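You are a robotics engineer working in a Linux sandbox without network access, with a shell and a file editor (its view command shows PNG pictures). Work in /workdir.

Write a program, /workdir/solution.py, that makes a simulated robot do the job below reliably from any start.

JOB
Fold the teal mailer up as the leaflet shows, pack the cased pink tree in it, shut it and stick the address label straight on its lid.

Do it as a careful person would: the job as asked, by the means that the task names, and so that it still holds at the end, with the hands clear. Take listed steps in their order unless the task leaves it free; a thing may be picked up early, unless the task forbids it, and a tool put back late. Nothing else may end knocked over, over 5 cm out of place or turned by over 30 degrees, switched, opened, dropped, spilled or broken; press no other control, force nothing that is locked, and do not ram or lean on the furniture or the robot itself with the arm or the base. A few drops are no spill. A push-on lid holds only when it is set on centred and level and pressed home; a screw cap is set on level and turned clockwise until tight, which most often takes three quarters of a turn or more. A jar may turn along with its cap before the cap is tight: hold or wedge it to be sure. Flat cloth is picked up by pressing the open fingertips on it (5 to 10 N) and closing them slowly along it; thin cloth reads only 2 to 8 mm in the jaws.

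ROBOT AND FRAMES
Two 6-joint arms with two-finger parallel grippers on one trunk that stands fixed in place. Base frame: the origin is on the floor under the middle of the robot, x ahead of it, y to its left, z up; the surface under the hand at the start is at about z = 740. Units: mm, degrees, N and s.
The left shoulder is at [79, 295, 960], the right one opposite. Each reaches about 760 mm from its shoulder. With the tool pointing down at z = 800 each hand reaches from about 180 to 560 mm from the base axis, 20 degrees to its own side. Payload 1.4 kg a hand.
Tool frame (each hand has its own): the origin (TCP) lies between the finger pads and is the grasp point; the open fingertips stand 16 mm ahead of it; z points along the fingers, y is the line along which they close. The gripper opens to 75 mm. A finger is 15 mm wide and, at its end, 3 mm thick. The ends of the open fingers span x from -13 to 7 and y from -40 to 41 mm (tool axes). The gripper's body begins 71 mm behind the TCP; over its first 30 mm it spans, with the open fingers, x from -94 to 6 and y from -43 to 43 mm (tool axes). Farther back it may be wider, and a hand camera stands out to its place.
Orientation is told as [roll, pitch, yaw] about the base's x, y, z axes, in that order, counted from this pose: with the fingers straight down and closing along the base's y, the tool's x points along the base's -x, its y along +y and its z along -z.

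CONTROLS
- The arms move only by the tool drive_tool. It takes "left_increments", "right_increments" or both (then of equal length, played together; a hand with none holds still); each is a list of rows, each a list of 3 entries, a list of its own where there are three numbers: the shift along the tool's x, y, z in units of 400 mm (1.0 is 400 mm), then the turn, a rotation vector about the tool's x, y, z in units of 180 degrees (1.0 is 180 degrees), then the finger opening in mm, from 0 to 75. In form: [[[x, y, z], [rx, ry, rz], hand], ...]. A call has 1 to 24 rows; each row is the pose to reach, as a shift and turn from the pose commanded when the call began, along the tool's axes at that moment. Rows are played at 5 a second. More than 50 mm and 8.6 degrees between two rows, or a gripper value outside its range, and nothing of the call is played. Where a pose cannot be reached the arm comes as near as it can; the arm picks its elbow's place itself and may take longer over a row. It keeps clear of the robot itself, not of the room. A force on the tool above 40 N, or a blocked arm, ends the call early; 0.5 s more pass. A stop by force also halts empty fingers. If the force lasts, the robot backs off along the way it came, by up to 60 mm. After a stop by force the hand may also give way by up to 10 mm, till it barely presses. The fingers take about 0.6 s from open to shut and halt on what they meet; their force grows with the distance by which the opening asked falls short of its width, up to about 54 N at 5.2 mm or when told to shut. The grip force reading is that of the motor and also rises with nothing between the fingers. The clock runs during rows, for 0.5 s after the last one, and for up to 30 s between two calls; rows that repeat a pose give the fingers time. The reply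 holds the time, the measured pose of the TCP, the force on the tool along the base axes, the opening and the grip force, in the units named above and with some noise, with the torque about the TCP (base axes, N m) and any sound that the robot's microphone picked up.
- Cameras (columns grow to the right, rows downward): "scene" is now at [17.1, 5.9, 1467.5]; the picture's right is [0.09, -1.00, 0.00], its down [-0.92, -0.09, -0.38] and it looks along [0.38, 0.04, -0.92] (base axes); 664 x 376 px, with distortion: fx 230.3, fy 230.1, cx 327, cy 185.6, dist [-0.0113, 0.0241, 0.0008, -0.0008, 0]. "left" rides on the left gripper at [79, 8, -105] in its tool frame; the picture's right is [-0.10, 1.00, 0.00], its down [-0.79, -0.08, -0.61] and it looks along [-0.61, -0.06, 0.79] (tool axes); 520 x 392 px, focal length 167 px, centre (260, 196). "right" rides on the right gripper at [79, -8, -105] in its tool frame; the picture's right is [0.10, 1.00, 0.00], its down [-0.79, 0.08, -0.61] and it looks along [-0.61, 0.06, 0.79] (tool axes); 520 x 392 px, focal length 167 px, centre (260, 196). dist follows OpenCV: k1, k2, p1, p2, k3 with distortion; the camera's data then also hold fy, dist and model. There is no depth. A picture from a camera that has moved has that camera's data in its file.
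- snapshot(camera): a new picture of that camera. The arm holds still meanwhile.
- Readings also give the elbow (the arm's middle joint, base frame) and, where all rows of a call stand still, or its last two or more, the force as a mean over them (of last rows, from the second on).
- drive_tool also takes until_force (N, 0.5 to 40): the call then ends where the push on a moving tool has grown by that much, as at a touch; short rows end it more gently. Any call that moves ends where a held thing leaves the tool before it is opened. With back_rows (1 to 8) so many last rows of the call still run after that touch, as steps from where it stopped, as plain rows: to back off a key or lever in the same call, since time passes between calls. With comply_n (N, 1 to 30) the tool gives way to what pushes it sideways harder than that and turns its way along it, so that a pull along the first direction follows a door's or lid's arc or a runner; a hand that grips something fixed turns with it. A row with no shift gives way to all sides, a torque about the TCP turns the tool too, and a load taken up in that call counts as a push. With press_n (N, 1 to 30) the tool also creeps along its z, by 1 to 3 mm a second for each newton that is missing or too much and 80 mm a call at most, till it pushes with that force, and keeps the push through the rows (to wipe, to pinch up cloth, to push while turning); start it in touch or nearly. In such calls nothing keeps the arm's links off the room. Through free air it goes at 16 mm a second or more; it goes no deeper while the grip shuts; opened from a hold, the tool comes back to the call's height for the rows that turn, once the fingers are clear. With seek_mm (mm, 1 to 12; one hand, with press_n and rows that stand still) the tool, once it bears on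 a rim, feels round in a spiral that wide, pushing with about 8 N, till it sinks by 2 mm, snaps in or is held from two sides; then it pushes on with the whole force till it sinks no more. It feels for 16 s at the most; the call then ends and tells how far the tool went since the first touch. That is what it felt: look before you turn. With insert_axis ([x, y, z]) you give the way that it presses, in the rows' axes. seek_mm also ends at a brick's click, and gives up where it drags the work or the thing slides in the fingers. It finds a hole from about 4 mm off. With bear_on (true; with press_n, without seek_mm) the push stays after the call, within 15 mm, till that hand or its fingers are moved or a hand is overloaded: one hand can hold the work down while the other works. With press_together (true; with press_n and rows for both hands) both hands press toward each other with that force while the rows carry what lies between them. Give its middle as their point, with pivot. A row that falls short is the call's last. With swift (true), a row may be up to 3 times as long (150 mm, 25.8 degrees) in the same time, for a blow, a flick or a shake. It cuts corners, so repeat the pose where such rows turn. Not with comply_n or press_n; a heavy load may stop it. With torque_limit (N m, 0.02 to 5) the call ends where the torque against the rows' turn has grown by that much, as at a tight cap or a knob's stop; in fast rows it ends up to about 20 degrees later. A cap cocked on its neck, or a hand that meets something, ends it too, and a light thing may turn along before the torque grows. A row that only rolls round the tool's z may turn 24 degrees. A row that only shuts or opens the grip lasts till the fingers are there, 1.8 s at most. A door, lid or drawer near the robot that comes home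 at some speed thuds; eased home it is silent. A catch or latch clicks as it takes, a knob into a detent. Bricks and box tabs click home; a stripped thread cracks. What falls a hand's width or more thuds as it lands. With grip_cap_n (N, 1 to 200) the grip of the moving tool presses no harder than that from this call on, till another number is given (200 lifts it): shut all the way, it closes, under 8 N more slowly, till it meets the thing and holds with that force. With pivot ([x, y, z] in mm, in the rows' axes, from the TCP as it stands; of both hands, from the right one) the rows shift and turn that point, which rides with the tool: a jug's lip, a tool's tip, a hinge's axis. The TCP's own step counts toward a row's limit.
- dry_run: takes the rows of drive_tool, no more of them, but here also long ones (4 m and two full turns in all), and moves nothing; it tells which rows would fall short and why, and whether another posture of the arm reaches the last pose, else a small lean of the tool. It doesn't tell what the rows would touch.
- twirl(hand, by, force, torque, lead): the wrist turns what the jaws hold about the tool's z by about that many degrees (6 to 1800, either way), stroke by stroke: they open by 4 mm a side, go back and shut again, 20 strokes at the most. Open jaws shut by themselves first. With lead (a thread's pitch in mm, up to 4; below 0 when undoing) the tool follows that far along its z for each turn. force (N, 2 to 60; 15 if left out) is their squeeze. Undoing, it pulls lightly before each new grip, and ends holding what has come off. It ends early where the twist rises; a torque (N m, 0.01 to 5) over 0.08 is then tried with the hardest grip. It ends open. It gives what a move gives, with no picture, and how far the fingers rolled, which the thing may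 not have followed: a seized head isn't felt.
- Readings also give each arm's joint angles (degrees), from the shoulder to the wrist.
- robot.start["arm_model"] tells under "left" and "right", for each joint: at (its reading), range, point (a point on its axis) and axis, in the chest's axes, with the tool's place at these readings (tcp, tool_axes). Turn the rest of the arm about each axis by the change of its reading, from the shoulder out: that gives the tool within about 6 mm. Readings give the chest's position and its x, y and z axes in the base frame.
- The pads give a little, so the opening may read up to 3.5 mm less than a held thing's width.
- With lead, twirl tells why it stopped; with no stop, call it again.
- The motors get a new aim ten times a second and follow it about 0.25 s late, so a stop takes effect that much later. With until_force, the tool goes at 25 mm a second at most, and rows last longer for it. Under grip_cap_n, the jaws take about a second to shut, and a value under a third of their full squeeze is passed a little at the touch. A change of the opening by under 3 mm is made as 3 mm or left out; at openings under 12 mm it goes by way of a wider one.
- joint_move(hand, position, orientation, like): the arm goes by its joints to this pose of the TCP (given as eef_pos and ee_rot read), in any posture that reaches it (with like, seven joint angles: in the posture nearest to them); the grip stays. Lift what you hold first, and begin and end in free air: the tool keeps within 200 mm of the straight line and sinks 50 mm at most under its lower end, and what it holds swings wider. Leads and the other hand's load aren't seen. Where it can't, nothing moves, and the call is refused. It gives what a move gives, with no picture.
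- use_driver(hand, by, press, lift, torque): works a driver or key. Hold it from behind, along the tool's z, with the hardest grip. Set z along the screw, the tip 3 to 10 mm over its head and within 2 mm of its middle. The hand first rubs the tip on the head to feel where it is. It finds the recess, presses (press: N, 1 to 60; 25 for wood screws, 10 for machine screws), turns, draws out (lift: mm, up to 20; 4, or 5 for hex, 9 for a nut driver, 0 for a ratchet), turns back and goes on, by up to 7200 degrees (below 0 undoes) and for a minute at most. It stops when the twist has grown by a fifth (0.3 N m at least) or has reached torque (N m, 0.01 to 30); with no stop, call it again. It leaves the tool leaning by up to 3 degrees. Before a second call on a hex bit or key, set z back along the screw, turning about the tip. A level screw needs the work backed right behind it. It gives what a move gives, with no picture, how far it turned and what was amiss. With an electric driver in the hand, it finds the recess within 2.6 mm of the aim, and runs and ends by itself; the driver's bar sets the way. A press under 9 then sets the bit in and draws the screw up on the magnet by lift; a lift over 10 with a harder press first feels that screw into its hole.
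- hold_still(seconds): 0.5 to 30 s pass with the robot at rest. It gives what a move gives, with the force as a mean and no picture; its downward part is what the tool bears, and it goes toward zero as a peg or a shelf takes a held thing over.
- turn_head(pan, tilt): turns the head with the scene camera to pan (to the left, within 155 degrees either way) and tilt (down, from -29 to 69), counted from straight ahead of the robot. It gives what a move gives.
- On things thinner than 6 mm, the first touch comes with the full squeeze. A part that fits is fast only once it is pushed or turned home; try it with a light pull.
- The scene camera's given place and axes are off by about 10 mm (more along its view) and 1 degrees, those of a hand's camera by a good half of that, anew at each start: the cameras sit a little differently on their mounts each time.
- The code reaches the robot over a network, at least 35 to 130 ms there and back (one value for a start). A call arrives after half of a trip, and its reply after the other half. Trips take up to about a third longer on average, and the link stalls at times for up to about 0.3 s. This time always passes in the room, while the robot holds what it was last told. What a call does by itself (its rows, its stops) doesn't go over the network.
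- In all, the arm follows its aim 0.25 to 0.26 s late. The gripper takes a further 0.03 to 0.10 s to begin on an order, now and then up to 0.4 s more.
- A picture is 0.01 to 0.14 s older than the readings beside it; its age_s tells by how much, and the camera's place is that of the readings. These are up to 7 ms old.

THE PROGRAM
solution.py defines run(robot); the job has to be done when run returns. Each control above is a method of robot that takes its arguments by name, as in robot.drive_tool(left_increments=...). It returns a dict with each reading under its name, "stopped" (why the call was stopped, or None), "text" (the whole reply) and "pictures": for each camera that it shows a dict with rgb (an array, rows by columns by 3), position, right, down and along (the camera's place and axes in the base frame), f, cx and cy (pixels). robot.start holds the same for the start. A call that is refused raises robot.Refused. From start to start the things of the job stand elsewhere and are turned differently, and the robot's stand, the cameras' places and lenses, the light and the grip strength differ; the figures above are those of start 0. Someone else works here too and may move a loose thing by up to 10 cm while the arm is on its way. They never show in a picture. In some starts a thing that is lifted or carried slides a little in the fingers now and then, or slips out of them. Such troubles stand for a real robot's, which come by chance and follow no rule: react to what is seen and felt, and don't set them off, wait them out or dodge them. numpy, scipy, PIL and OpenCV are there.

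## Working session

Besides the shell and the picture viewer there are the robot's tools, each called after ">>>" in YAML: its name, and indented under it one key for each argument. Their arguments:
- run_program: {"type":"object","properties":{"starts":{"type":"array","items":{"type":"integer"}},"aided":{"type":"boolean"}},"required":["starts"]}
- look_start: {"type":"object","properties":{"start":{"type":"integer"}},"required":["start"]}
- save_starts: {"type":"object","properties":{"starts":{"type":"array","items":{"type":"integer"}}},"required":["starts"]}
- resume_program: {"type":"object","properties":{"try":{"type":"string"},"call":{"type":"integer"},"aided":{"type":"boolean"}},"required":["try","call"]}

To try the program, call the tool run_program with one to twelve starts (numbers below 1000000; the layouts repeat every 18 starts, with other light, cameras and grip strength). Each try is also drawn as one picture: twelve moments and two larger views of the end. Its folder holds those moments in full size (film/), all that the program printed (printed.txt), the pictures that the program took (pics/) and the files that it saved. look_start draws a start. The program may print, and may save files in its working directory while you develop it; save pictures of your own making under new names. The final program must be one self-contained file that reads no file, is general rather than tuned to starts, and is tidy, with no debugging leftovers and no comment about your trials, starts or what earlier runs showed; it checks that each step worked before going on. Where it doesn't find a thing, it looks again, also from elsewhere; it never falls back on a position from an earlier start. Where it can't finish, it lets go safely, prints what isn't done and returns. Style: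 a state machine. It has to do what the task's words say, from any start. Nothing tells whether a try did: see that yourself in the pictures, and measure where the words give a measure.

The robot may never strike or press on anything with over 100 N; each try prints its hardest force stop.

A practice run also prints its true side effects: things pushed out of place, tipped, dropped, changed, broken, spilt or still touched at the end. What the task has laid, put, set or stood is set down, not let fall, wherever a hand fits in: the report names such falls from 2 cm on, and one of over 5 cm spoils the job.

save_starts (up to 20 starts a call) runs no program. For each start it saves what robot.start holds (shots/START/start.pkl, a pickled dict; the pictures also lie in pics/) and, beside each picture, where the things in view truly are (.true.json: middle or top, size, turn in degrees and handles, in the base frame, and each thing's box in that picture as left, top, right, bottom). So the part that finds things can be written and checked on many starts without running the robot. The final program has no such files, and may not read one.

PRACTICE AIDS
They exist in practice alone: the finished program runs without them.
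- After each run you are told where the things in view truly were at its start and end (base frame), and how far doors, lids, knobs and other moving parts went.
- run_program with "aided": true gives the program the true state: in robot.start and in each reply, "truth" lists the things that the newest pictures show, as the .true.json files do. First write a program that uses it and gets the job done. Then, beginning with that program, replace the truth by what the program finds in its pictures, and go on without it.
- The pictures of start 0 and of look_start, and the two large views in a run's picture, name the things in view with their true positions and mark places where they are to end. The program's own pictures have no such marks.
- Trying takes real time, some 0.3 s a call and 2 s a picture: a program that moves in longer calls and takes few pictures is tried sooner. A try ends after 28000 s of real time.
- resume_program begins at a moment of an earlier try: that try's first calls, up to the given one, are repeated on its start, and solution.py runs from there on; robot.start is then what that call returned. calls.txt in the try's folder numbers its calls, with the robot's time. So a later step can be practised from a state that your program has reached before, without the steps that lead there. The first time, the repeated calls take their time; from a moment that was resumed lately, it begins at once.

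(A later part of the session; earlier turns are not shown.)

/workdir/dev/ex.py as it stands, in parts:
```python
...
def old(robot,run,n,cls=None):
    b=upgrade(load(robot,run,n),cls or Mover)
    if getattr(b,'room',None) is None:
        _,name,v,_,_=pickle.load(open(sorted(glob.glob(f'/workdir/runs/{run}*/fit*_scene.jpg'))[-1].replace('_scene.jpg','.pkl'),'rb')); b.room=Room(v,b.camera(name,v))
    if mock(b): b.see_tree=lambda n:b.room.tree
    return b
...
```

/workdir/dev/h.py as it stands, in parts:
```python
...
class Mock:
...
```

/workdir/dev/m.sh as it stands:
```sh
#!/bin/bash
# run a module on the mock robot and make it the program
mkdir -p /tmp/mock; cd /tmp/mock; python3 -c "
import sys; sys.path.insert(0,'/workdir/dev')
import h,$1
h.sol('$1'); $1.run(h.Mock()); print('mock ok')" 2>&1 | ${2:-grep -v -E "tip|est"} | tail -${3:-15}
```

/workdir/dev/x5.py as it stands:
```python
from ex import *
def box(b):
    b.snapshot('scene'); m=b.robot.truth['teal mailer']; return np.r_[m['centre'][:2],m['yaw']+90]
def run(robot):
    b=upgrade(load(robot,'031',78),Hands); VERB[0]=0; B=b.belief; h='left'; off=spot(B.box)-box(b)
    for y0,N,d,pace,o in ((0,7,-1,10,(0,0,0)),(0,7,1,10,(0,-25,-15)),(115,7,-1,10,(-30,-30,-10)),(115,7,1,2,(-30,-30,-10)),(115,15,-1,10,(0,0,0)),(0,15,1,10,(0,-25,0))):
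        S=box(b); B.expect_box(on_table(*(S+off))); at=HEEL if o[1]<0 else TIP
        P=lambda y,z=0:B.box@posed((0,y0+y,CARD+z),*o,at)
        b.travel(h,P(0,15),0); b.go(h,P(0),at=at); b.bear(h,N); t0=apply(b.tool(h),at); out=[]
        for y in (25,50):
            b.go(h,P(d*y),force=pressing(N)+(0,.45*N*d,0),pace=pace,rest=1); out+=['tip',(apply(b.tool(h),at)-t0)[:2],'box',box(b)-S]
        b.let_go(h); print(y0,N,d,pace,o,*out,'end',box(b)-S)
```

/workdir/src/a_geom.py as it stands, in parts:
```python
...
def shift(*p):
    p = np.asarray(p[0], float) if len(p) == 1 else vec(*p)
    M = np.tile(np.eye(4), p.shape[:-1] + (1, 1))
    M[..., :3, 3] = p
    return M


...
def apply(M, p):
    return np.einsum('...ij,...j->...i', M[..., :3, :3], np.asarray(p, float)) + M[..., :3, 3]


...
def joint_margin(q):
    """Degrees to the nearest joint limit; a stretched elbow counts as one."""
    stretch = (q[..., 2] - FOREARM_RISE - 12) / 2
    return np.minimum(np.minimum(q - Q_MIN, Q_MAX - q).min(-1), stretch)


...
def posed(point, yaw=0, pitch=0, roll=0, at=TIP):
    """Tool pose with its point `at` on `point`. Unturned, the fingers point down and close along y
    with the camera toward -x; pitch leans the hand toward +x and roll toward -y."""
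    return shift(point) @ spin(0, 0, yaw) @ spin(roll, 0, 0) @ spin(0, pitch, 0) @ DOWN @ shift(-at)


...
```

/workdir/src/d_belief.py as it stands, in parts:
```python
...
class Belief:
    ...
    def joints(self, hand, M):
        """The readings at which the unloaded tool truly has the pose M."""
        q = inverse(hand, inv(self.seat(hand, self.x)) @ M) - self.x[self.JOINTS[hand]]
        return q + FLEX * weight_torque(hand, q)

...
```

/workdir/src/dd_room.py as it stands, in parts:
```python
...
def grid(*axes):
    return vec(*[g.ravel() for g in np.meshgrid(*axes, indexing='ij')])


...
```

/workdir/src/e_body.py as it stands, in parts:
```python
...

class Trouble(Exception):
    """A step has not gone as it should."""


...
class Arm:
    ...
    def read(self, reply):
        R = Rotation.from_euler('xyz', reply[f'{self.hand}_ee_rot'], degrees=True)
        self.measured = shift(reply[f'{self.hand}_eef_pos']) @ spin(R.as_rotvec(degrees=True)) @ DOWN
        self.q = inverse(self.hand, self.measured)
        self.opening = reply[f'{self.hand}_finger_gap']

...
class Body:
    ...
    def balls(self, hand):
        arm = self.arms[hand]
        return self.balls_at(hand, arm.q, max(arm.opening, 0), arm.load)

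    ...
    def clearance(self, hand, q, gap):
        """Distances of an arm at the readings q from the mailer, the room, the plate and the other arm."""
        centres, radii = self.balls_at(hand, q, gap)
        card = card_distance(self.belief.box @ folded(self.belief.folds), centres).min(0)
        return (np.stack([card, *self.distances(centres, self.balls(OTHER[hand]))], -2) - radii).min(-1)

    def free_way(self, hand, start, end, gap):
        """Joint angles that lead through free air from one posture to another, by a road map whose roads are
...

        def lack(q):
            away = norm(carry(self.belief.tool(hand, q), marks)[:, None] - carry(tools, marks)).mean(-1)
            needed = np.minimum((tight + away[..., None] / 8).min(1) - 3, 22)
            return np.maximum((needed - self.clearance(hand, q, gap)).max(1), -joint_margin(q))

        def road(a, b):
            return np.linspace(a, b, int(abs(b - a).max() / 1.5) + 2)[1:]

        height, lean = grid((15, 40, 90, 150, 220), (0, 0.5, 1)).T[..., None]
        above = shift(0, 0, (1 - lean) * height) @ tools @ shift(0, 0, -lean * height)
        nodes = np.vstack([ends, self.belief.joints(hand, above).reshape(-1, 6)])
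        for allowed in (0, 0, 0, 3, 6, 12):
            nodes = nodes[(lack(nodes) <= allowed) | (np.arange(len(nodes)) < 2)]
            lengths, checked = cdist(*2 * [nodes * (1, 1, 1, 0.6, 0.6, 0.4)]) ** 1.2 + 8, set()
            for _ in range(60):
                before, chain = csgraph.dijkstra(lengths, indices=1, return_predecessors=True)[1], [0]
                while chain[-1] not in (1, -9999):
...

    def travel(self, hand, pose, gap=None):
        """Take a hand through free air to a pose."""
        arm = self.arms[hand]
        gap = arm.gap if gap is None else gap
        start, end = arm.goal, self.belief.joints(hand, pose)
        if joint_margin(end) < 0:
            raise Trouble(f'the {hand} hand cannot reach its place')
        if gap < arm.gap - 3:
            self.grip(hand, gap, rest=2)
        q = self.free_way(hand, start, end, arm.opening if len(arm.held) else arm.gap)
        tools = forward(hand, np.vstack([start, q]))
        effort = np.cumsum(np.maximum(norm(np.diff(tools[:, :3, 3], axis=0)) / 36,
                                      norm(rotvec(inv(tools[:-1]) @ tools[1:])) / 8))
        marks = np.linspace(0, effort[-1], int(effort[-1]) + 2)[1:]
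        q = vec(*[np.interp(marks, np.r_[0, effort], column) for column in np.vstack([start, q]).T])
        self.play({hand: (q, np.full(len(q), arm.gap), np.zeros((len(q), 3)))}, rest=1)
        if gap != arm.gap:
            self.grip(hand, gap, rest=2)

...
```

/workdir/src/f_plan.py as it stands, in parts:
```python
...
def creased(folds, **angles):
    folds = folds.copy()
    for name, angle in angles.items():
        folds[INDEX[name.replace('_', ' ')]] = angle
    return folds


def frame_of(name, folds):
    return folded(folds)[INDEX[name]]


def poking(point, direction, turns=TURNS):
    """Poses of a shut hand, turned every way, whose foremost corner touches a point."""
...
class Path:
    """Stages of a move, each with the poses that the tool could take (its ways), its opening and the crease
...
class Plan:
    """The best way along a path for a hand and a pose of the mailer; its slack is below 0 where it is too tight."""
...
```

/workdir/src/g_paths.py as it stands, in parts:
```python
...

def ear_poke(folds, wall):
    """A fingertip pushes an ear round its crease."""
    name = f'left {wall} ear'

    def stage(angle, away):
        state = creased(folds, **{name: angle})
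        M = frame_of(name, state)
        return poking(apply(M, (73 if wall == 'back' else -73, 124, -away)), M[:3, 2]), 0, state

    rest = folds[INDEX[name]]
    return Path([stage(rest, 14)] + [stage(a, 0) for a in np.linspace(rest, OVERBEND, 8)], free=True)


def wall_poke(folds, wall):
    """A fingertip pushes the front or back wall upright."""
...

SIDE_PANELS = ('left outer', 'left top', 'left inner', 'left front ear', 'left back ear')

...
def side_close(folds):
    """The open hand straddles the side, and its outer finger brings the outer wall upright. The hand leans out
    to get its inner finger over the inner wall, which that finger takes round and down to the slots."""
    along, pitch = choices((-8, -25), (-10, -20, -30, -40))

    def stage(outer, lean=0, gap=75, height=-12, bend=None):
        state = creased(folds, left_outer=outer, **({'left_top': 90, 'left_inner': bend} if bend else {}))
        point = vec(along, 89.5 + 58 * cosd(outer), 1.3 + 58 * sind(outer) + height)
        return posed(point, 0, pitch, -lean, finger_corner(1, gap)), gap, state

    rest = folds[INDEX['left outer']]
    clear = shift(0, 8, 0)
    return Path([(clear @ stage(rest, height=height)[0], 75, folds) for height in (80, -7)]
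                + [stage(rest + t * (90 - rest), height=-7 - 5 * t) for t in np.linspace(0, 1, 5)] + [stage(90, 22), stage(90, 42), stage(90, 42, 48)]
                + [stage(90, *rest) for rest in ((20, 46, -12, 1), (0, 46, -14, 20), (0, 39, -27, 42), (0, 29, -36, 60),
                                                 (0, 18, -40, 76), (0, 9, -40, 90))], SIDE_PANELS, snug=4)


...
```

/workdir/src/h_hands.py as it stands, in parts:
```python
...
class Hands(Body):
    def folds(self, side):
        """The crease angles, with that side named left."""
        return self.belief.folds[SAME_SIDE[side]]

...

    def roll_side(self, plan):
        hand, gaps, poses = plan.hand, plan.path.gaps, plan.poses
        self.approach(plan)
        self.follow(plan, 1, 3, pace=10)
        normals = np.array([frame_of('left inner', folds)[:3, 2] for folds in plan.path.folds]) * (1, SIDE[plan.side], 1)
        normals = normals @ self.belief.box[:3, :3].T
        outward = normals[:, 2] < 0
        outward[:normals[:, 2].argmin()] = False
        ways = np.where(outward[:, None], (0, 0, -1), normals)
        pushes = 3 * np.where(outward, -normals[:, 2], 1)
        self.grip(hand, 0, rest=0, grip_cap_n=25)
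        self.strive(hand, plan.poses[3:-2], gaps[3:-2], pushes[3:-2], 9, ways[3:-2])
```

```bash
cd /workdir; cat src/dd_room.py; sed -n 1,254p src/c_sight.py | grep -n -E "^(class|def) |^    def |\"\"\"" ; ls runs | tail -12; ls runs/059_start8 runs/058_start8 | head -40
```

```text
from functools import cached_property
from scipy import ndimage
from d_belief import *

# ---------------------------------------------------------------------------
# The other things on the table
# ---------------------------------------------------------------------------

CASE = np.array([100.0, 52.0, 41.0])
LABEL, LABEL_HEIGHT = np.array([86.0, 56.0]), 75.0


def grid(*axes):
    return vec(*[g.ravel() for g in np.meshgrid(*axes, indexing='ij')])


def outline(half_x, half_y, z, count=8):
    t = np.linspace(-0.9, 0.9, count)
    return np.vstack([grid(t * half_x, (-half_y, half_y), [z]), grid((-half_x, half_x), t * half_y, [z])])


class Tints:
    """Maps of how much each pixel of a picture has of a quality."""

    def __init__(self, view):
        self.view = view
        self.red, self.green, self.blue = np.moveaxis(view.rgb / np.maximum(view.light, 25)[..., None], 2, 0)

    @cached_property
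    def pink(self):
        return np.clip(np.minimum(4 * (self.red - self.green), 8 * (self.blue - self.green) + 0.8), 0, 1)

    @cached_property
    def brown(self):
        return np.clip(np.minimum(3 * (self.red - self.blue) - 0.3, 8 * (self.green - self.blue)), 0, 1)

    @cached_property
    def teal(self):
        return np.clip(4 * (np.minimum(self.green, self.blue) - self.red) - 0.4, 0, 1)

    @cached_property
    def gaudy(self):
        """Coloured, but neither teal nor green."""
        return np.clip(5 * (np.maximum(self.red, self.blue - 0.2) - np.minimum(self.green, self.blue)) - 0.8, 0, 1)

    @cached_property
    def bright(self):
        """The logarithm of the brightness; teal does not count as dark."""
        return np.log(self.view.light + 1.5 * np.maximum(self.view.teal - 8, 0) + 10)

    @cached_property
    def line(self):
        """Darker than both its sides."""
        around = cv2.morphologyEx(self.view.light, cv2.MORPH_CLOSE, np.ones((7, 7), np.uint8))
        return np.clip(2 * (1 - self.view.light / np.maximum(around, 20)), 0, 1)


class Pattern:
    """How a thing looks: parts of (tint, weight, points in its frame), and the score that makes it sure."""

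    def __init__(self, enough, *parts):
        self.enough, self.parts = enough, parts

    def score(self, tints, camera, poses):
        total = 0
        for tint, weight, points in self.parts:
            pixels = tints.view.project(camera, carry(poses, points))
            values = ndimage.map_coordinates(getattr(tints, tint), pixels.T[::-1], order=1, mode='nearest')
            total = total + weight * values.mean(0) - (~tints.view.shows(pixels, 0)).mean(-1) * 0.3
        return total

    def find(self, tints, camera, spots, step=(8, 8, 10)):
        """The best pose on the table near any of the spots (x, y, yaw), or None."""
        if not len(spots):
            return None
        scores = np.concatenate([self.score(tints, camera, on_table(*part.T))
                                 for part in np.array_split(spots, 1 + len(spots) // 5000)])
        best = spots[np.argsort(scores)[-12:]]
        around = grid(*3 * [(0, -1, 1)]) * step
        for scale in np.repeat((0.5, 0.25, 0.12, 0.05), 3):
            tries = best[:, None] + scale * around
            scores = self.score(tints, camera, on_table(*tries.reshape(-1, 3).T)).reshape(len(best), -1)
            best = tries[np.arange(len(best)), scores.argmax(1)]
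        self.last = scores.max()
        return on_table(*best[scores.max(1).argmax()]) if scores.max() > self.enough else None


def label_edges(reach):
    return [('bright', 0.5, outline(*(LABEL / 2 - reach), LABEL_HEIGHT)),
            ('bright', -0.5, outline(*(LABEL / 2 + reach), LABEL_HEIGHT))]


TREE = Pattern(1.0, ('pink', 0.8, grid((14, 24, 34), (-10, 0, 10), [24])),
               ('brown', 0.8, grid((-37, -31), (-10, 0, 10), [22])), ('line', 1.2, outline(48.5, 24.5, 3, 12)),
               ('gaudy', -1.5, outline(62, 40, 20)), ('gaudy', -0.7, grid((-15, -5), (-14, 14), [22])))
FEEDER = Pattern(0.6, *label_edges(4), ('bright', 0.5, grid((-30, 0, 30), (-15, 15), [LABEL_HEIGHT])),
                 ('bright', -0.25, grid((58, 88), (-45, 0, 45), [LABEL_HEIGHT])),
                 ('bright', -0.25, grid((0, 30), (-45, 45), [LABEL_HEIGHT])),
                 ('teal', -1, outline(55, 40, LABEL_HEIGHT)))
LEAFLET = Pattern(0.6, ('bright', 1, grid([5], np.linspace(-200, 200, 21), [3])),
                  ('bright', -1, grid([-6], np.linspace(-200, 200, 21), [0])),
                  ('teal', 0.4, grid((30, 40), (90, 105, 120), [45])),
                  ('teal', 0.4, grid((25, 45), (-65, -85, -140), [45])),
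                  ('teal', -2, grid((-5, 5), np.linspace(-200, 200, 21), [3])),
                  ('teal', -1, grid((30, 40), (-190, -20, 20, 190), [45])))


def block(pose, low, high):
    """The planes that bound a box."""
    return np.c_[np.vstack([np.eye(3), -np.eye(3)]), np.r_[-np.array(high), low]] @ inv(pose)


def find_tree(view, camera):
    tints, cells = Tints(view), grid(np.arange(150, 800, 7.0), np.arange(-450, 560, 7.0), [TABLE + 24])
    pixels = view.project(camera, cells)
    seen = view.shows(pixels) & (apply(inv(camera), cells)[:, 2] > 20)
    crowns = cells[seen & (sample(cv2.blur(tints.pink, (5, 5)), pixels[None])[0] > 0.3), None]
    yaws = np.arange(0, 360, 10)
    return TREE.find(tints, camera, vec(crowns[..., 0] - 24 * cosd(yaws), crowns[..., 1] - 24 * sind(yaws),
                                        yaws).reshape(-1, 3))


class Room:
    """What stands on the table, from a picture of the scene. Things that were not found are None."""

    CELL = 4.0

    def __init__(self, view, camera):
        tints = Tints(view)
        self.tree = find_tree(view, camera)
        self.feeder = FEEDER.find(tints, camera, grid(np.arange(220, 760, 10.0), np.arange(-520, 520, 10.0),
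                                                      np.arange(-60, 61, 15)))
        self.leaflet = LEAFLET.find(tints, camera, grid(np.arange(520, 860, 6.0), np.arange(-240, 241, 20.0),
                                                        np.arange(-30, 31, 2)), (6, 20, 2))
        xs, ys = np.arange(0, 900, self.CELL), np.arange(-800, 800, self.CELL)
        cells = grid(xs, ys, [TABLE]).reshape(len(xs), len(ys), 3)
        brown, teal, gaudy = (top_view(view, camera, image, cells)[0] for image in (tints.brown, tints.teal, tints.gaudy))
        middle = (abs(cells[..., 1]) < 300) & (teal < 0.3)
        floor = ((brown > 0.3) & middle).sum(1) > 0.6 * middle.sum(1)
        self.edge = max([185.0, *xs[floor & (xs < 450)]])
        clutter = (gaudy > 0.3) & (cells[..., 0] > self.edge + 8) & (cells[..., 0] < 760)
        if self.tree is not None:
            clutter &= (abs(apply(inv(self.tree), cells)[..., :2]) > CASE[:2] / 2 + 22).any(-1)
        low = ndimage.binary_opening(ndimage.binary_closing(clutter, np.ones((2, 2))), np.ones((5, 5)))
        tall = ndimage.binary_opening(clutter & (brown > 0.3), np.ones((16, 12)))
        self.clutter = [(self.CELL * ndimage.distance_transform_edt(~mask) - 4, TABLE + height)
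                        for mask, height in ((low, 68), (tall, 220)) if mask.any()]

    def obstacles(self, points, tree=True):
        """Distance of points from the things on the table."""
        bodies = []
        if self.feeder is not None:
            bodies += [block(self.feeder, (-22, -60, 0), (102, 60, 77)), block(self.feeder, (-45, -30, 68), (0, 30, 77))]
        if self.leaflet is not None:
            bodies.append(block(self.leaflet @ spin(0, 33, 0), (-3, -230, -99), (300, 230, 420)))
        if tree and self.tree is not None:
            bodies.append(block(self.tree, (-52, -28, 0), (52, 28, 42)))
        result = np.full(points.shape[:-1], 999.0)
        for planes in bodies:
            result = np.minimum(result, (points @ planes[:, :3].T + planes[:, 3]).max(-1))
        for field, top in self.clutter:
            i, j = np.moveaxis(np.clip(np.rint((points[..., :2] + (0, 800)) / self.CELL).astype(int), 0,
                                       np.array(field.shape) - 1), -1, 0)
            result = np.minimum(result, np.hypot(np.maximum(field[i, j], 0), np.maximum(points[..., 2] - top, 0)))
        return result

    def distance(self, points):
        return np.minimum(self.obstacles(points), points[..., 2] - TABLE)
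9:class View:
10:    """A picture with its lens, the pose given for its camera, and its colours balanced."""
12:    def __init__(self, picture):
27:    def project(self, camera, points):
36:    def shows(self, pixels, border=3):
39:    def across(self, camera, points, tangents, outward):
40:        """Pixels of points on a rim, and the rim's outward normals in the picture."""
48:def sample(image, pixels):
53:def profiles(image, pixels, normals, offsets):
54:    """The image along each normal, smoothed along the rim."""
60:def fall(profile):
61:    """How much a profile of half-pixel steps drops at each of them."""
67:def peak(values, best, offsets):
82:def finger_outline(gap):
83:    """Points on the fingers' outline as the camera sees it, with tangents and outward directions."""
97:def fit_mount(nominal, shots):
98:    """The camera's true pose on the tool, and the share of the outline that agrees with it."""
99:    def attempt(d):
125:def ray_entry(planes, eye, rays):
126:    """Where rays enter a convex body, in ray lengths (inf for a miss), and by which plane."""
134:def first_card(frames, eye, points):
135:    """Along rays through points: distance (1 at the point), the panel met, and if by a face."""
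144:def behind_balls(eye, points, centres, radii):
153:class Rims:
154:    """The rims of teal faces that a camera, posed in the mailer's frame, ought to show."""
156:    def __init__(self, view, camera, folds, balls):
174:    def jacobian(self, about):
175:        """Pixels that each sample moves outward as the camera is nudged and the creases turn."""
184:    def search(self, reach):
185:        """Offsets to the nearest clear step from teal to something else, and where there is one."""
198:class Fit:
199:    """The change of the camera's pose and of the crease angles that best explains a picture."""
201:    def __init__(self, view, camera, folds, prior, about, hiders, rounds=9):
225:    def support(self, name):
226:        """How many rim samples of a panel agree with the picture, and how many ought to."""
231:def top_view(view, camera, image, cells, height=TABLE):
232:    """An image laid flat on a level plane, and where the picture covers it."""
237:def find_blank(view, camera, hidden):
238:    """Pose of the flat blank: its outline is tried at every place and turn on a top view."""
049_start5
049_start7
050_start8
051_start8
052_start8
053_start8
054_start8
055_start8
056_start8
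057_start8
058_start8
059_start8
runs/058_start8:
calls.txt
ck503.pkl
ck535.pkl
ck571.pkl
film
film.png
fit488.pkl
fit488_left.jpg
fit503.pkl
fit503_scene.jpg
fit505.pkl
fit505_right.jpg
fit514.pkl
fit514_left.jpg
fit521.pkl
fit521_left.jpg
fit571.pkl
fit571_left.jpg
pics
printed.txt
solution.py

runs/059_start8:
calls.txt
ck590.pkl
ck618.pkl
ck624.pkl
film
film.png
fit574.pkl
fit574_left.jpg
pics
printed.txt
solution.py
```

View /workdir/start0/pics/000_scene.png

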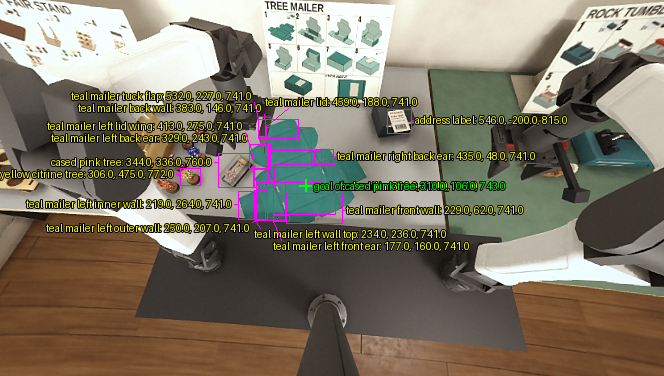

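```bash
cd /workdir; cat > dev/t27.py <<'E'
from ex import *
b=old(Mock(),'058',571); h='left'
p1=Plan(b,h,h,wall_poke(b.folds(h),'front'),b.belief.box,b.balls('right')); p2=Plan(b,h,h,wall_poke(b.folds(h),'back'),b.belief.box,b.balls('right'))
a,c=p1.q[0],p2.q[0]; print(a,c,b.clearance(h,np.array([a,c]),0))
pk=b.belief.joints(h,posed((300,430,1020),25,-20)); print(pk,b.clearance(h,pk,0))
for s,e in((a,pk),(pk,c),(a,c)):
    t=time.time()
    try: w=b.free_way(h,s,e,0); print('ok',len(w),time.time()-t)
    except Trouble as x: print(x,time.time()-t)
    L=np.linspace(s,e,9); print(np.c_[b.clearance(h,L,0),joint_margin(L)].T)
E
cd dev; python3 t27.py; cat ../runs/059_start8/printed.txt | tail -30 | cut -c1-170
```

```text
[ 62.3  21.4 133.   14.3 110.3 -59.6] [ 7.6 81.9 39.9 74.9 32.1  7. ] [[ 15.6  33.7  10.7 154.7]
 [ 16.    7.6  67.4 205. ]]
[-29.1  -8.1  99.8  69.1  90.4  -6.6] [240.2 138.1 110.  482.2]
ok 84 5.783588647842407
[[ 15.6   6.5   7.6  50.6 103.5 145.5 203.6 239.8 240.2]
 [ 33.7  58.9  86.7 116.  147.1 146.3 156.5 136.2 138.1]
 [ 10.7  64.6 106.9 104.9 110.1 110.4 110.5 110.3 110. ]
 [154.7 156.  187.4 228.7 290.  364.2 441.7 484.2 482.2]
 [ 42.   46.2  49.5  47.4  45.3  39.4  32.6  25.7  18.9]]
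ok 66 0.6216716766357422
[[240.2 237.7 230.4 193.7 140.4  89.2  42.4  21.2  16. ]
 [138.1 129.3 128.2 126.5 144.1 108.9  84.2  60.2   7.6]
 [110.  110.5 109.  105.6 100.5  93.9  85.9  77.   67.4]
 [482.2 489.8 493.3 449.4 401.4 352.  303.5 257.3 205. ]
 [ 18.9  18.1  17.4  16.7  16.   15.2  14.5  10.8   7.1]]
no free way for the left hand 7.786047458648682
[[ 15.6  -1.2  -8.7  -3.5 -35.  -32.2 -14.5  -8.6  16. ]
 [ 33.7  15.4   1.1  -7.9 -10.7  -7.1   1.6  14.7   7.6]
 [ 10.7  51.6  92.4  96.1  91.2  85.8  80.   73.8  67.4]
 [154.7 113.4  74.8  71.3  88.9 111.6 150.  171.5 205. ]
 [ 42.   47.8  42.   36.2  30.3  24.5  18.7  12.9   7.1]]
plan left  slack 2.2 cost 0.2 [[-0.0, -20.0, 0.0], [-0.0, -20.0, 0.0]]
581 lag 1.2 push 1.5 gap 75.0 tip [ -2.  102.8  28.8] | front 71 back 72 Lfear 82 Lbear 77 Louter 23 Ltop 60 Linner 13 3
584 lag 7.0 push 1.7 gap 75.0 tip [-2.5 95.  39.9] | front 71 back 72 Lfear 82 Lbear 77 Louter 34 Ltop 60 Linner 13 3
587 lag 1.5 push 2.7 gap 75.0 tip [-2.  71.5 49.8] | front 71 back 72 Lfear 82 Lbear 81 Louter 67 Ltop 60 Linner 13 0
590 lag -1.6 push 2.9 gap 75.0 tip [-0.6 48.9 52.7] | front 71 back 71 Lfear 99 Lbear 99 Louter 90 Ltop 56 Linner 13 0
## mark 590 upright t=928 real=26
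594 lag -0.5 push 1.2 gap 75.0 tip [-0.1 56.4 63. ] | front 71 back 71 Lfear 89 Lbear 88 Louter 85 Ltop 55 Linner 13 0
597 lag -0.7 push 1.2 gap 75.0 tip [ 0.  63.7 73.8] | front 71 back 71 Lfear 88 Lbear 88 Louter 85 Ltop 55 Linner 13 0
600 lag 0.1 push 1.2 gap 48.2 tip [-0.3 73.5 65.7] | front 71 back 71 Lfear 91 Lbear 91 Louter 86 Ltop 59 Linner 14 1
603 lag 2.6 push 1.7 gap 45.2 tip [-0.8 66.4 60.5] | front 71 back 71 Lfear 98 Lbear 98 Louter 90 Ltop 55 Linner 34 0
606 lag 9.3 push 1.7 gap 45.2 tip [ 1.2 59.5 57.8] | front 73 back 73 Lfear 107 Lbear 107 Louter 95 Ltop 47 Linner 51 0
609 lag 16.7 push 1.7 gap 39.2 tip [ 2.6 64.  51.9] | front 72 back 72 Lfear 101 Lbear 101 Louter 94 Ltop 38 Linner 75 0
612 lag 23.7 push 1.7 gap 31.6 tip [ 3.6 69.6 49.8] | front 72 back 72 Lfear 96 Lbear 96 Louter 92 Ltop 29 Linner 94 0
615 lag 27.1 push 1.7 gap 28.4 tip [ 3.7 71.8 49.8] | front 72 back 72 Lfear 94 Lbear 94 Louter 92 Ltop 24 Linner 103 0
618 lag 26.9 push 1.7 gap 26.2 tip [ 4.1 73.5 50.2] | front 73 back 73 Lfear 93 Lbear 93 Louter 91 Ltop 23 Linner 106 0
## mark 618 closed t=946 real=68
621 lag 26.7 push 1.7 gap 24.6 tip [ 4.2 74.6 50. ] | front 74 back 73 Lfear 92 Lbear 92 Louter 91 Ltop 24 Linner 108 0
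624 lag 26.8 push 1.7 gap 21.6 tip [ 3.8 76.2 49.7] | front 75 back 73 Lfear 91 Lbear 91 Louter 90 Ltop 28 Linner 110 0
## mark 624 end t=955 real=86
```

```bash
cd /workdir; python3 - <<'E'
import re
s=open('src/e_body.py').read()
a=s.index("        height, lean = grid((15, 40"); b=s.index("    def travel(self")
s=s[:a]+'''        height, lean = grid((15, 40, 90, 150), (0, 0.5, 1)).T[..., None]
        above = shift(0, 0, (1 - lean) * height) @ tools @ shift(0, 0, -lean * height)
        share = np.array([0.15, 0.3, 0.6, 1])[:, None, None]
        nodes = np.vstack([ends, *self.belief.joints(hand, above), *(ends + share * (RAISED - ends)),
                           *(ends + share * (RAISED - ends) * (0, 1, 1, 1, 0, 0))])
        for allowed in (0, 0, 0, 3, 6, 12):
            nodes = nodes[(lack(nodes) <= allowed) | (np.arange(len(nodes)) < 2)]
            nodes = nodes[np.r_[:min(len(nodes), 40), max(len(nodes) - 40, 40):len(nodes)]]
            lengths, checked = cdist(*2 * [nodes * (1, 1, 1, 0.6, 0.6, 0.4)]) ** 1.2 + 8, set()
            first, second = np.triu_indices(len(nodes), 1)
            for t in (0.5, 0.25, 0.75):
                free = lack(nodes[first] + t * (nodes[second] - nodes[first])) <= allowed
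                lengths[first[~free], second[~free]] = lengths[second[~free], first[~free]] = 0
                first, second = first[free], second[free]
            for _ in range(100):
                before, chain = csgraph.dijkstra(lengths, indices=1, return_predecessors=True)[1], [0]
                while chain[-1] not in (1, -9999):
                    chain.append(before[chain[-1]])
                if chain[-1] != 1:
                    break
                for a, b in zip(chain, chain[1:]):
                    if (a, b) not in checked and lack(road(nodes[a], nodes[b])).max() > allowed:
                        lengths[a, b] = lengths[b, a] = 0
                        break
                    checked.add((a, b))
                else:
                    return np.vstack([road(nodes[a], nodes[b]) for a, b in zip(chain, chain[1:])])
            seeds = ends[self.random.integers(2, size=80)]
            seeds += self.random.random((80, 1)) ** 2 * (nodes[self.random.integers(len(nodes), size=80)] - seeds)
            steps = self.random.normal((0, -0.4, -0.4, 0, 0, 0), 1, seeds.shape) * self.random.uniform(2, 15, (80, 1))
            nodes = np.vstack([nodes, seeds + steps])
        raise Trouble(f'no free way for the {hand} hand')

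'''+s[b:]
s=s.replace('''        def road(a, b):
            return np.linspace(a, b, int(abs(b - a).max() / 1.5) + 2)[1:]
''','''        def road(a, b):
            return np.linspace(a, b, int(abs(b - a).max() / 1.5) + 2)[1:]
''')
s=s.replace('''            return np.maximum((needed - self.clearance(hand, q, gap)).max(1), -joint_margin(q))
''','''            return np.maximum((needed - self.clearance(hand, q, gap)).max(1), -joint_margin(q))
''')
s=s.replace('''class Trouble(Exception):''','''RAISED = np.array([-20, -5, 90, 75, 90, 0.0])   # joint angles of an arm that is high over the table


class Trouble(Exception):''',1).replace("# ---------------------------------------------------------------------------\n\n\nRAISED","# ---------------------------------------------------------------------------\n\nRAISED")
s=s.replace('''        def lack(q):
            away''','''        def lack(q):
            if not len(q):
                return np.zeros(0)
            away''')
s=s.replace('''        height, lean = grid((15, 40, 90''','''        if lack(road(start, end)).max() <= 0:
            return road(start, end)
        height, lean = grid((15, 40, 90''')
open('src/e_body.py','w').write(s)
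E
cd dev; sed -i '/L=np.linspace/d' t27.py; python3 t27.py; cd ..; dev/m.sh x9 "grep -v est" 12
```

```text
[ 62.3  21.4 133.   14.3 110.3 -59.6] [ 7.6 81.9 39.9 74.9 32.1  7. ] [[ 15.6  33.7  10.7 154.7]
 [ 16.    7.6  67.4 205. ]]
[-29.1  -8.1  99.8  69.1  90.4  -6.6] [240.2 138.1 110.  482.2]
ok 68 8.26598310470581
ok 65 0.4265260696411133
ok 92 5.636585235595703
plan left  slack 1.2 cost 2.4 [[-120.0, 10.0, 20.0], [-120.0, 10.0, 20.0]]
plan left  slack 1.6 cost 3.7 [[30.0, 40.0, -50.0], [30.0, 40.0, -50.0]]
plan left  slack 2.2 cost 0.3 [[-0.0, -20.0, 0.0], [-0.0, -20.0, 0.0]]
mock ok
```

>>> resume_program:
  try: "058_start8"
  call: 571
  aided: true

```text
start 8: the program ran to its end; ended at 1046 s after 91 calls; force stops 0; side effects: post box left front ear is still touched; post box right side is still touched; picture: runs/060_start8/film.png
truly, at the start (base frame, mm): teal mailer middle [401.0, 14.0, 741.0], turned -96.0 degrees; cased pink tree middle [578.0, 191.0, 760.0], turned 142.0 degrees; teal mailer inside top [405.0, 14.0, 743.0], turned -96.0 degrees; address label middle [566.0, -280.0, 815.0], turned -73.0 degrees; orange carnelian tree middle [371.0, 485.0, 772.0], turned -90.0 degrees; yellow citrine tree middle [406.0, 425.0, 772.0], turned -90.0 degrees; purple amethyst tree middle [451.0, 485.0, 772.0], turned -90.0 degrees; blue sodalite tree middle [486.0, 425.0, 772.0], turned -90.0 degrees; stepped side middle [483.0, 551.0, 850.0], turned -90.0 degrees; stepped side middle [483.0, 599.0, 850.0], turned -90.0 degrees; slotted block middle [484.0, 575.0, 750.0], turned -90.0 degrees; green aventurine tree middle [536.0, 485.0, 772.0], turned -90.0 degrees; new roller middle [531.0, -750.0, 766.0], turned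 -90.0 degrees; roller cradle middle [531.0, -745.0, 752.0], turned -90.0 degrees; red garnet tree middle [571.0, 425.0, 772.0], turned -90.0 degrees; teal mailer left inner wall middle [421.0, 195.0, 741.0], turned to 0.0 degrees (shut 90.0, open 0.0)
truly, at the end (base frame, mm): teal mailer middle [376.0, 19.0, 741.0], turned -87.0 degrees; cased pink tree middle [641.0, 347.0, 760.0], turned 179.0 degrees; teal mailer inside top [380.0, 19.0, 743.0], turned -87.0 degrees; address label middle [566.0, -280.0, 815.0], turned -73.0 degrees; teal mailer right wall top middle [383.0, -131.0, 741.0], turned to 0.4 degrees (shut 90.0, open 0.0); teal mailer left front ear middle [333.0, 102.0, 774.0], turned to 90.4 degrees (shut 90.0, open 0.0); teal mailer right outer wall middle [381.0, -99.0, 741.0], turned to -0.0 degrees (shut 90.0, open 0.0); teal mailer right inner wall middle [384.0, -161.0, 751.0], turned to 18.2 degrees (shut 90.0, open 0.0); teal mailer left outer wall middle [371.0, 136.0, 745.0], turned to 6.9 degrees (shut 90.0, open 0.0); teal mailer left back ear middle [412.0, 111.0, 774.0], turned to 76.7 degrees (shut 90.0, open 0.0); teal mailer right back ear middle [420.0, -71.0, 774.0], turned to 75.6 degrees (shut 90.0, open 0.0); teal mailer right front ear middle [340.0, -72.0, 774.0], turned to 81.3 degrees (shut 90.0, open 0.0); teal mailer left wall top middle [370.0, 166.0, 751.0], turned to 47.7 degrees (shut 90.0, open 0.0); teal mailer left inner wall middle [369.0, 179.0, 780.0], turned to 12.4 degrees (shut 90.0, open 0.0); teal mailer front wall middle [311.0, 16.0, 769.0], turned to 77.0 degrees (shut 90.0, open 0.0); teal mailer back wall middle [441.0, 22.0, 770.0], turned to 78.4 degrees (shut 90.0, open 0.0)
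truly, parts that move: teal mailer left inner wall turns from 90 (shut) to 0 (open) degrees: 0 at the start, 0 to 25.5 on the way, 12.4 at the end; teal mailer right wall top turns from 90 (shut) to 0 (open) degrees: 0.4 at the start, 0.4 to 0.4 on the way, 0.4 at the end; teal mailer right outer wall turns from 90 (shut) to 0 (open) degrees: -0 at the start, -0 to 0.2 on the way, -0 at the end; teal mailer right inner wall turns from 90 (shut) to 0 (open) degrees: 18.2 at the start, 18.2 to 18.2 on the way, 18.2 at the end; teal mailer right back ear turns from 90 (shut) to 0 (open) degrees: 75.7 at the start, 75.6 to 75.7 on the way, 75.6 at the end; teal mailer right front ear turns from 90 (shut) to 0 (open) degrees: 81.4 at the start, 81.3 to 81.4 on the way, 81.3 at the end; teal mailer left lid wing turns from 90 (shut) to 0 (open) degrees: 0.5 at the start, 0.5 to 0.5 on the way, 0.5 at the end; teal mailer left back ear turns from 90 (shut) to 0 (open) degrees: 76.7 at the start, 76.7 to 76.7 on the way, 76.7 at the end
13 0
598 lag -1.3 push 2.4 gap 0.0 tip [64.4 70.  42.1] | front 80 back 90 Lfear 82 Lbear 77 Louter 12 Ltop 59 Linner 13 0
602 lag 0.9 push 0.0 gap 0.0 tip [95.7 69.7 34.9] | front 80 back 78 Lfear 82 Lbear 77 Louter 12 Ltop 59 Linner 13 0
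## mark 602 nudged t=994 real=111
plan left  slack 2.7 cost 0.3 [[-0.0, -20.0, 0.0], [-0.0, -20.0, 0.0]]
613 lag 18.3 push 1.8 gap 75.0 tip [-23.  158.   33.3] | front 80 back 78 Lfear 82 Lbear 77 Louter -0 Ltop 31 Linner 8 0
616 lag 17.9 push 4.0 gap 75.0 tip [-23.4 128.2  56.4] | front 80 back 78 Lfear 88 Lbear 77 Louter -0 Ltop 48 Linner 26 0
619 lag -20.7 push 4.0 gap 75.0 tip [-11.4  49.2  55.2] | front 79 back 78 Lfear 88 Lbear 77 Louter 7 Ltop 48 Linner 12 0
622 lag -10.8 push 1.8 gap 75.0 tip [-14.7  39.7  52.4] | front 78 back 78 Lfear 99 Lbear 77 Louter 7 Ltop 48 Linner 12 0
626 lag 0.7 push 1.5 gap 48.0 tip [-20.4  68.6  66.8] | front 77 back 78 Lfear 91 Lbear 77 Louter 7 Ltop 48 Linner 12 0
## mark 626 over t=1019 real=153
629 lag -2.3 push 1.3 gap 45.0 tip [-20.6  66.4  55.4] | front 77 back 78 Lfear 87 Lbear 77 Louter 7 Ltop 48 Linner 12 0
632 lag -3.3 push 1.5 gap 45.0 tip [-20.6  63.1  44.5] | front 77 back 78 Lfear 89 Lbear 77 Louter 7 Ltop 48 Linner 12 0
635 lag -0.9 push 0.8 gap 45.0 tip [-18.6  64.7  34.1] | front 77 back 78 Lfear 89 Lbear 77 Louter 7 Ltop 48 Linner 12 0
638 lag -1.3 push 0.8 gap 38.0 tip [-19.   65.1  33.6] | front 77 back 78 Lfear 93 Lbear 77 Louter 7 Ltop 48 Linner 12 0
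641 lag 0.9 push 0.9 gap 38.0 tip [-16.5  69.8  27. ] | front 77 back 78 Lfear 87 Lbear 77 Louter 7 Ltop 48 Linner 12 0
644 lag -0.8 push 0.8 gap 29.2 tip [-17.9  70.9  25.3] | front 77 back 78 Lfear 91 Lbear 77 Louter 7 Ltop 48 Linner 12 0
647 lag 0.6 push 0.9 gap 29.2 tip [-15.3  74.9  22.8] | front 77 back 78 Lfear 86 Lbear 77 Louter 7 Ltop 48 Linner 12 0
650 lag -1.0 push 0.8 gap 18.0 tip [-16.9  76.1  21.1] | front 77 back 78 Lfear 91 Lbear 77 Louter 7 Ltop 48 Linner 12 0
653 lag -0.8 push 0.8 gap 18.0 tip [-16.9  79.9  21.3] | front 77 back 78 Lfear 87 Lbear 77 Louter 7 Ltop 48 Linner 12 0
656 lag -1.3 push 0.8 gap 10.0 tip [-17.8  80.7  20.8] | front 77 back 78 Lfear 90 Lbear 77 Louter 7 Ltop 48 Linner 12 0
## mark 656 closed t=1037 real=190
659 lag -0.7 push 0.8 gap 2.2 tip [-17.4  83.2  21. ] | front 77 back 78 Lfear 90 Lbear 77 Louter 7 Ltop 48 Linner 12 0
662 lag -0.7 push 0.8 gap 2.2 tip [-17.4  83.2  21. ] | front 77 back 78 Lfear 90 Lbear 77 Louter 7 Ltop 48 Linner 12 0
## mark 662 end t=1045 real=206
```

```bash
cd /workdir; python3 - <<'E'
s=open('src/g_paths.py').read()
a=s.index("def ear_poke("); b=s.index("SIDE_PANELS =")
s=s[:a]+'''def poke_path(folds, name, point, last):
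    """A fingertip pushes a panel round its crease."""
    def stage(angle, away):
        state = creased(folds, **{name: angle})
        M = frame_of(name, state)
        return poking(apply(M, (*point, -away)), M[:3, 2]), 0, state

    rest = folds[INDEX[name]]
    angles = np.linspace(rest, last, int((last - rest) / 19) + 2)
    return Path([stage(rest, 14)] + [stage(a, 0) for a in angles], free=True)


def ear_poke(folds, wall, last=148):
    """The push is low on the ear, where it hardly leans the wall."""
    return poke_path(folds, f'left {wall} ear', (75 if wall == 'back' else -75, 124), last)


def wall_poke(folds, wall, last=146, along=70):
    return poke_path(folds, wall, (104 if wall == 'back' else -104, along), last)


'''+s[b:]
s=s.replace('''    clear = shift(0, 8, 0)
    return Path([(clear @ stage(rest, height=height)[0], 75, folds) for height in (80, -7)]
                + [stage(rest + t * (90 - rest), height=-7 - 5 * t) for t in np.linspace(0, 1, 5)] + [stage(90, 22), stage(90, 42), stage(90, 42, 48)]
''','''    clear = shift(0, 30, 0)
    return Path([(clear @ stage(rest, height=height)[0], 75, folds) for height in (80, -7)]
                + [stage(rest + t * (90 - rest), height=-7 - 5 * t) for t in np.linspace(0, 1, 5)]
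                + [stage(90, 22), stage(90, 42), stage(90, 42, 48)]
''')
open('src/g_paths.py','w').write(s)
s=open('src/h_hands.py').read()
a=s.index("    def roll_side(")
s=s[:a].rstrip()+'\n'
open('src/h_hands.py','w').write(s)
E
cat runs/058_start8/solution.py; ls runs/051_start8/*.pkl runs/052_start8/ck*; grep -n "def run" -A22 dev/x5.py | head -30; cat runs/058_start8/printed.txt | cut -c1-160
```

```text
import sys; sys.path.insert(0,'/workdir/dev')
from x9 import run
runs/051_start8/ck332.pkl
runs/051_start8/ck353.pkl
runs/051_start8/ck389.pkl
runs/051_start8/ck426.pkl
runs/051_start8/fit280.pkl
runs/051_start8/fit295.pkl
runs/051_start8/fit298.pkl
runs/051_start8/fit307.pkl
runs/051_start8/fit332.pkl
runs/051_start8/fit335.pkl
runs/051_start8/fit353.pkl
runs/051_start8/fit356.pkl
runs/051_start8/fit364.pkl
runs/051_start8/fit389.pkl
runs/051_start8/fit391.pkl
runs/051_start8/fit400.pkl
runs/051_start8/fit426.pkl
runs/052_start8/ck485.pkl
runs/052_start8/ck497.pkl
runs/052_start8/ck527.pkl
4:def run(robot):
5-    b=upgrade(load(robot,'031',78),Hands); VERB[0]=0; B=b.belief; h='left'; off=spot(B.box)-box(b)
6-    for y0,N,d,pace,o in ((0,7,-1,10,(0,0,0)),(0,7,1,10,(0,-25,-15)),(115,7,-1,10,(-30,-30,-10)),(115,7,1,2,(-30,-30,-10)),(115,15,-1,10,(0,0,0)),(0,15,1,10,(0,-25,0))):
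7-        S=box(b); B.expect_box(on_table(*(S+off))); at=HEEL if o[1]<0 else TIP
8-        P=lambda y,z=0:B.box@posed((0,y0+y,CARD+z),*o,at)
9-        b.travel(h,P(0,15),0); b.go(h,P(0),at=at); b.bear(h,N); t0=apply(b.tool(h),at); out=[]
10-        for y in (25,50):
11-            b.go(h,P(d*y),force=pressing(N)+(0,.45*N*d,0),pace=pace,rest=1); out+=['tip',(apply(b.tool(h),at)-t0)[:2],'box',box(b)-S]
12-        b.let_go(h); print(y0,N,d,pace,o,*out,'end',box(b)-S)
plan left  slack 31.3 cost 0.0 [[-90.0, -10.0, 18.0], [-90.0, -10.0, 18.0]]
plan right  slack 31.3 cost 0.0 [[90.0, -10.0, -18.0], [90.0, -10.0, -18.0]]
503  | front 71 back 72 Lfear 83 Lbear 77 Louter 0 Ltop 1 Linner 21 0
## mark 503 steered t=833 real=34
plan left  slack 0.6 cost 0.6 [[0.0, -20.0, -58.0], [-0.0, -20.0, 12.0]]
[  0.  146.4   4.6]
holder right 4.4 0.5 [   4.7 -132.1    7.3] [ 45. -40.  30.] 7.2s
523 lag -0.6 push 0.0 gap 15.6 tip [  3.3 165.4  11.2] | front 71 back 72 Lfear 83 Lbear 77 Louter 2 Ltop 1 Linner 22 0
530 lag -0.1 push 0.0 gap 9.0 tip [  6.9 146.3   8.5] | front 71 back 72 Lfear 83 Lbear 77 Louter 4 Ltop 2 Linner 24 1
535 lag 6.9 push 0.0 gap 3.2 tip [  6.9 147.1  12.5] | front 71 back 72 Lfear 82 Lbear 77 Louter 11 Ltop 22 Linner -0 0
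## mark 535 clamped t=880 real=106
538 lag 12.9 push 2.0 gap 3.6 tip [  7.  144.7  19.3] | front 71 back 72 Lfear 82 Lbear 77 Louter 19 Ltop 35 Linner -2 0
541 lag 1.4 push 2.0 gap 2.2 tip [  6.4 150.7   7.2] | front 71 back 72 Lfear 82 Lbear 77 Louter 2 Ltop 68 Linner 5 0
544 lag 0.3 push 2.0 gap 2.2 tip [  6.8 149.7   5.2] | front 71 back 72 Lfear 82 Lbear 77 Louter -0 Ltop 90 Linner 5 0
548 lag 7.4 push 2.0 gap 2.2 tip [  6.9 148.4  11.1] | front 71 back 72 Lfear 82 Lbear 77 Louter 6 Ltop 101 Linner 8 0
551 lag 0.6 push 0.0 gap 2.2 tip [  6.4 150.1   7.4] | front 71 back 72 Lfear 82 Lbear 77 Louter 2 Ltop 89 Linner 5 0
554 lag -2.0 push 0.0 gap 2.2 tip [  6.1 149.3  16.8] | front 71 back 72 Lfear 82 Lbear 77 Louter 9 Ltop 78 Linner 5 1
557 lag -0.5 push 0.0 gap 2.2 tip [  5.6 146.5  32.2] | front 71 back 72 Lfear 82 Lbear 77 Louter 13 Ltop 81 Linner 5 3
560 lag 2.7 push 0.0 gap 2.2 tip [  5.5 142.5  47.3] | front 71 back 72 Lfear 82 Lbear 77 Louter 17 Ltop 88 Linner 5 6
563 lag 7.4 push 0.0 gap 2.2 tip [  5.1 132.9  60.8] | front 71 back 72 Lfear 82 Lbear 77 Louter 35 Ltop 87 Linner 4 6
566 lag -0.1 push 0.0 gap 2.2 tip [  4.9 143.7  36. ] | front 71 back 72 Lfear 82 Lbear 77 Louter 26 Ltop 73 Linner 4 1
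570 lag -1.3 push 0.0 gap 24.2 tip [  6.1 123.2 103.3] | front 71 back 72 Lfear 82 Lbear 77 Louter 14 Ltop 59 Linner 13 0
   fit 571 left 0.82 206
571  | front 71 back 72 Lfear 82 Lbear 77 Louter 14 Ltop 59 Linner 13 0
[ 1.7 71.9 73.9  1.9  1.2 93.3 78.2 16.  61.7  9.3 -1.4 90.1 74.1 -0.5 -1.3 17.  -0. ]
## mark 571 creased t=913 real=194
plan left  slack -99.0 cost 1000000.0 
  way 0 1:link-tuck-13 2:link-tuck-13 3:link-tuck-7 4:link-tuck-0 11:link-tuck-4 12:link-tuck-6 13:link-tuck-8 14:link-tuck-8
```

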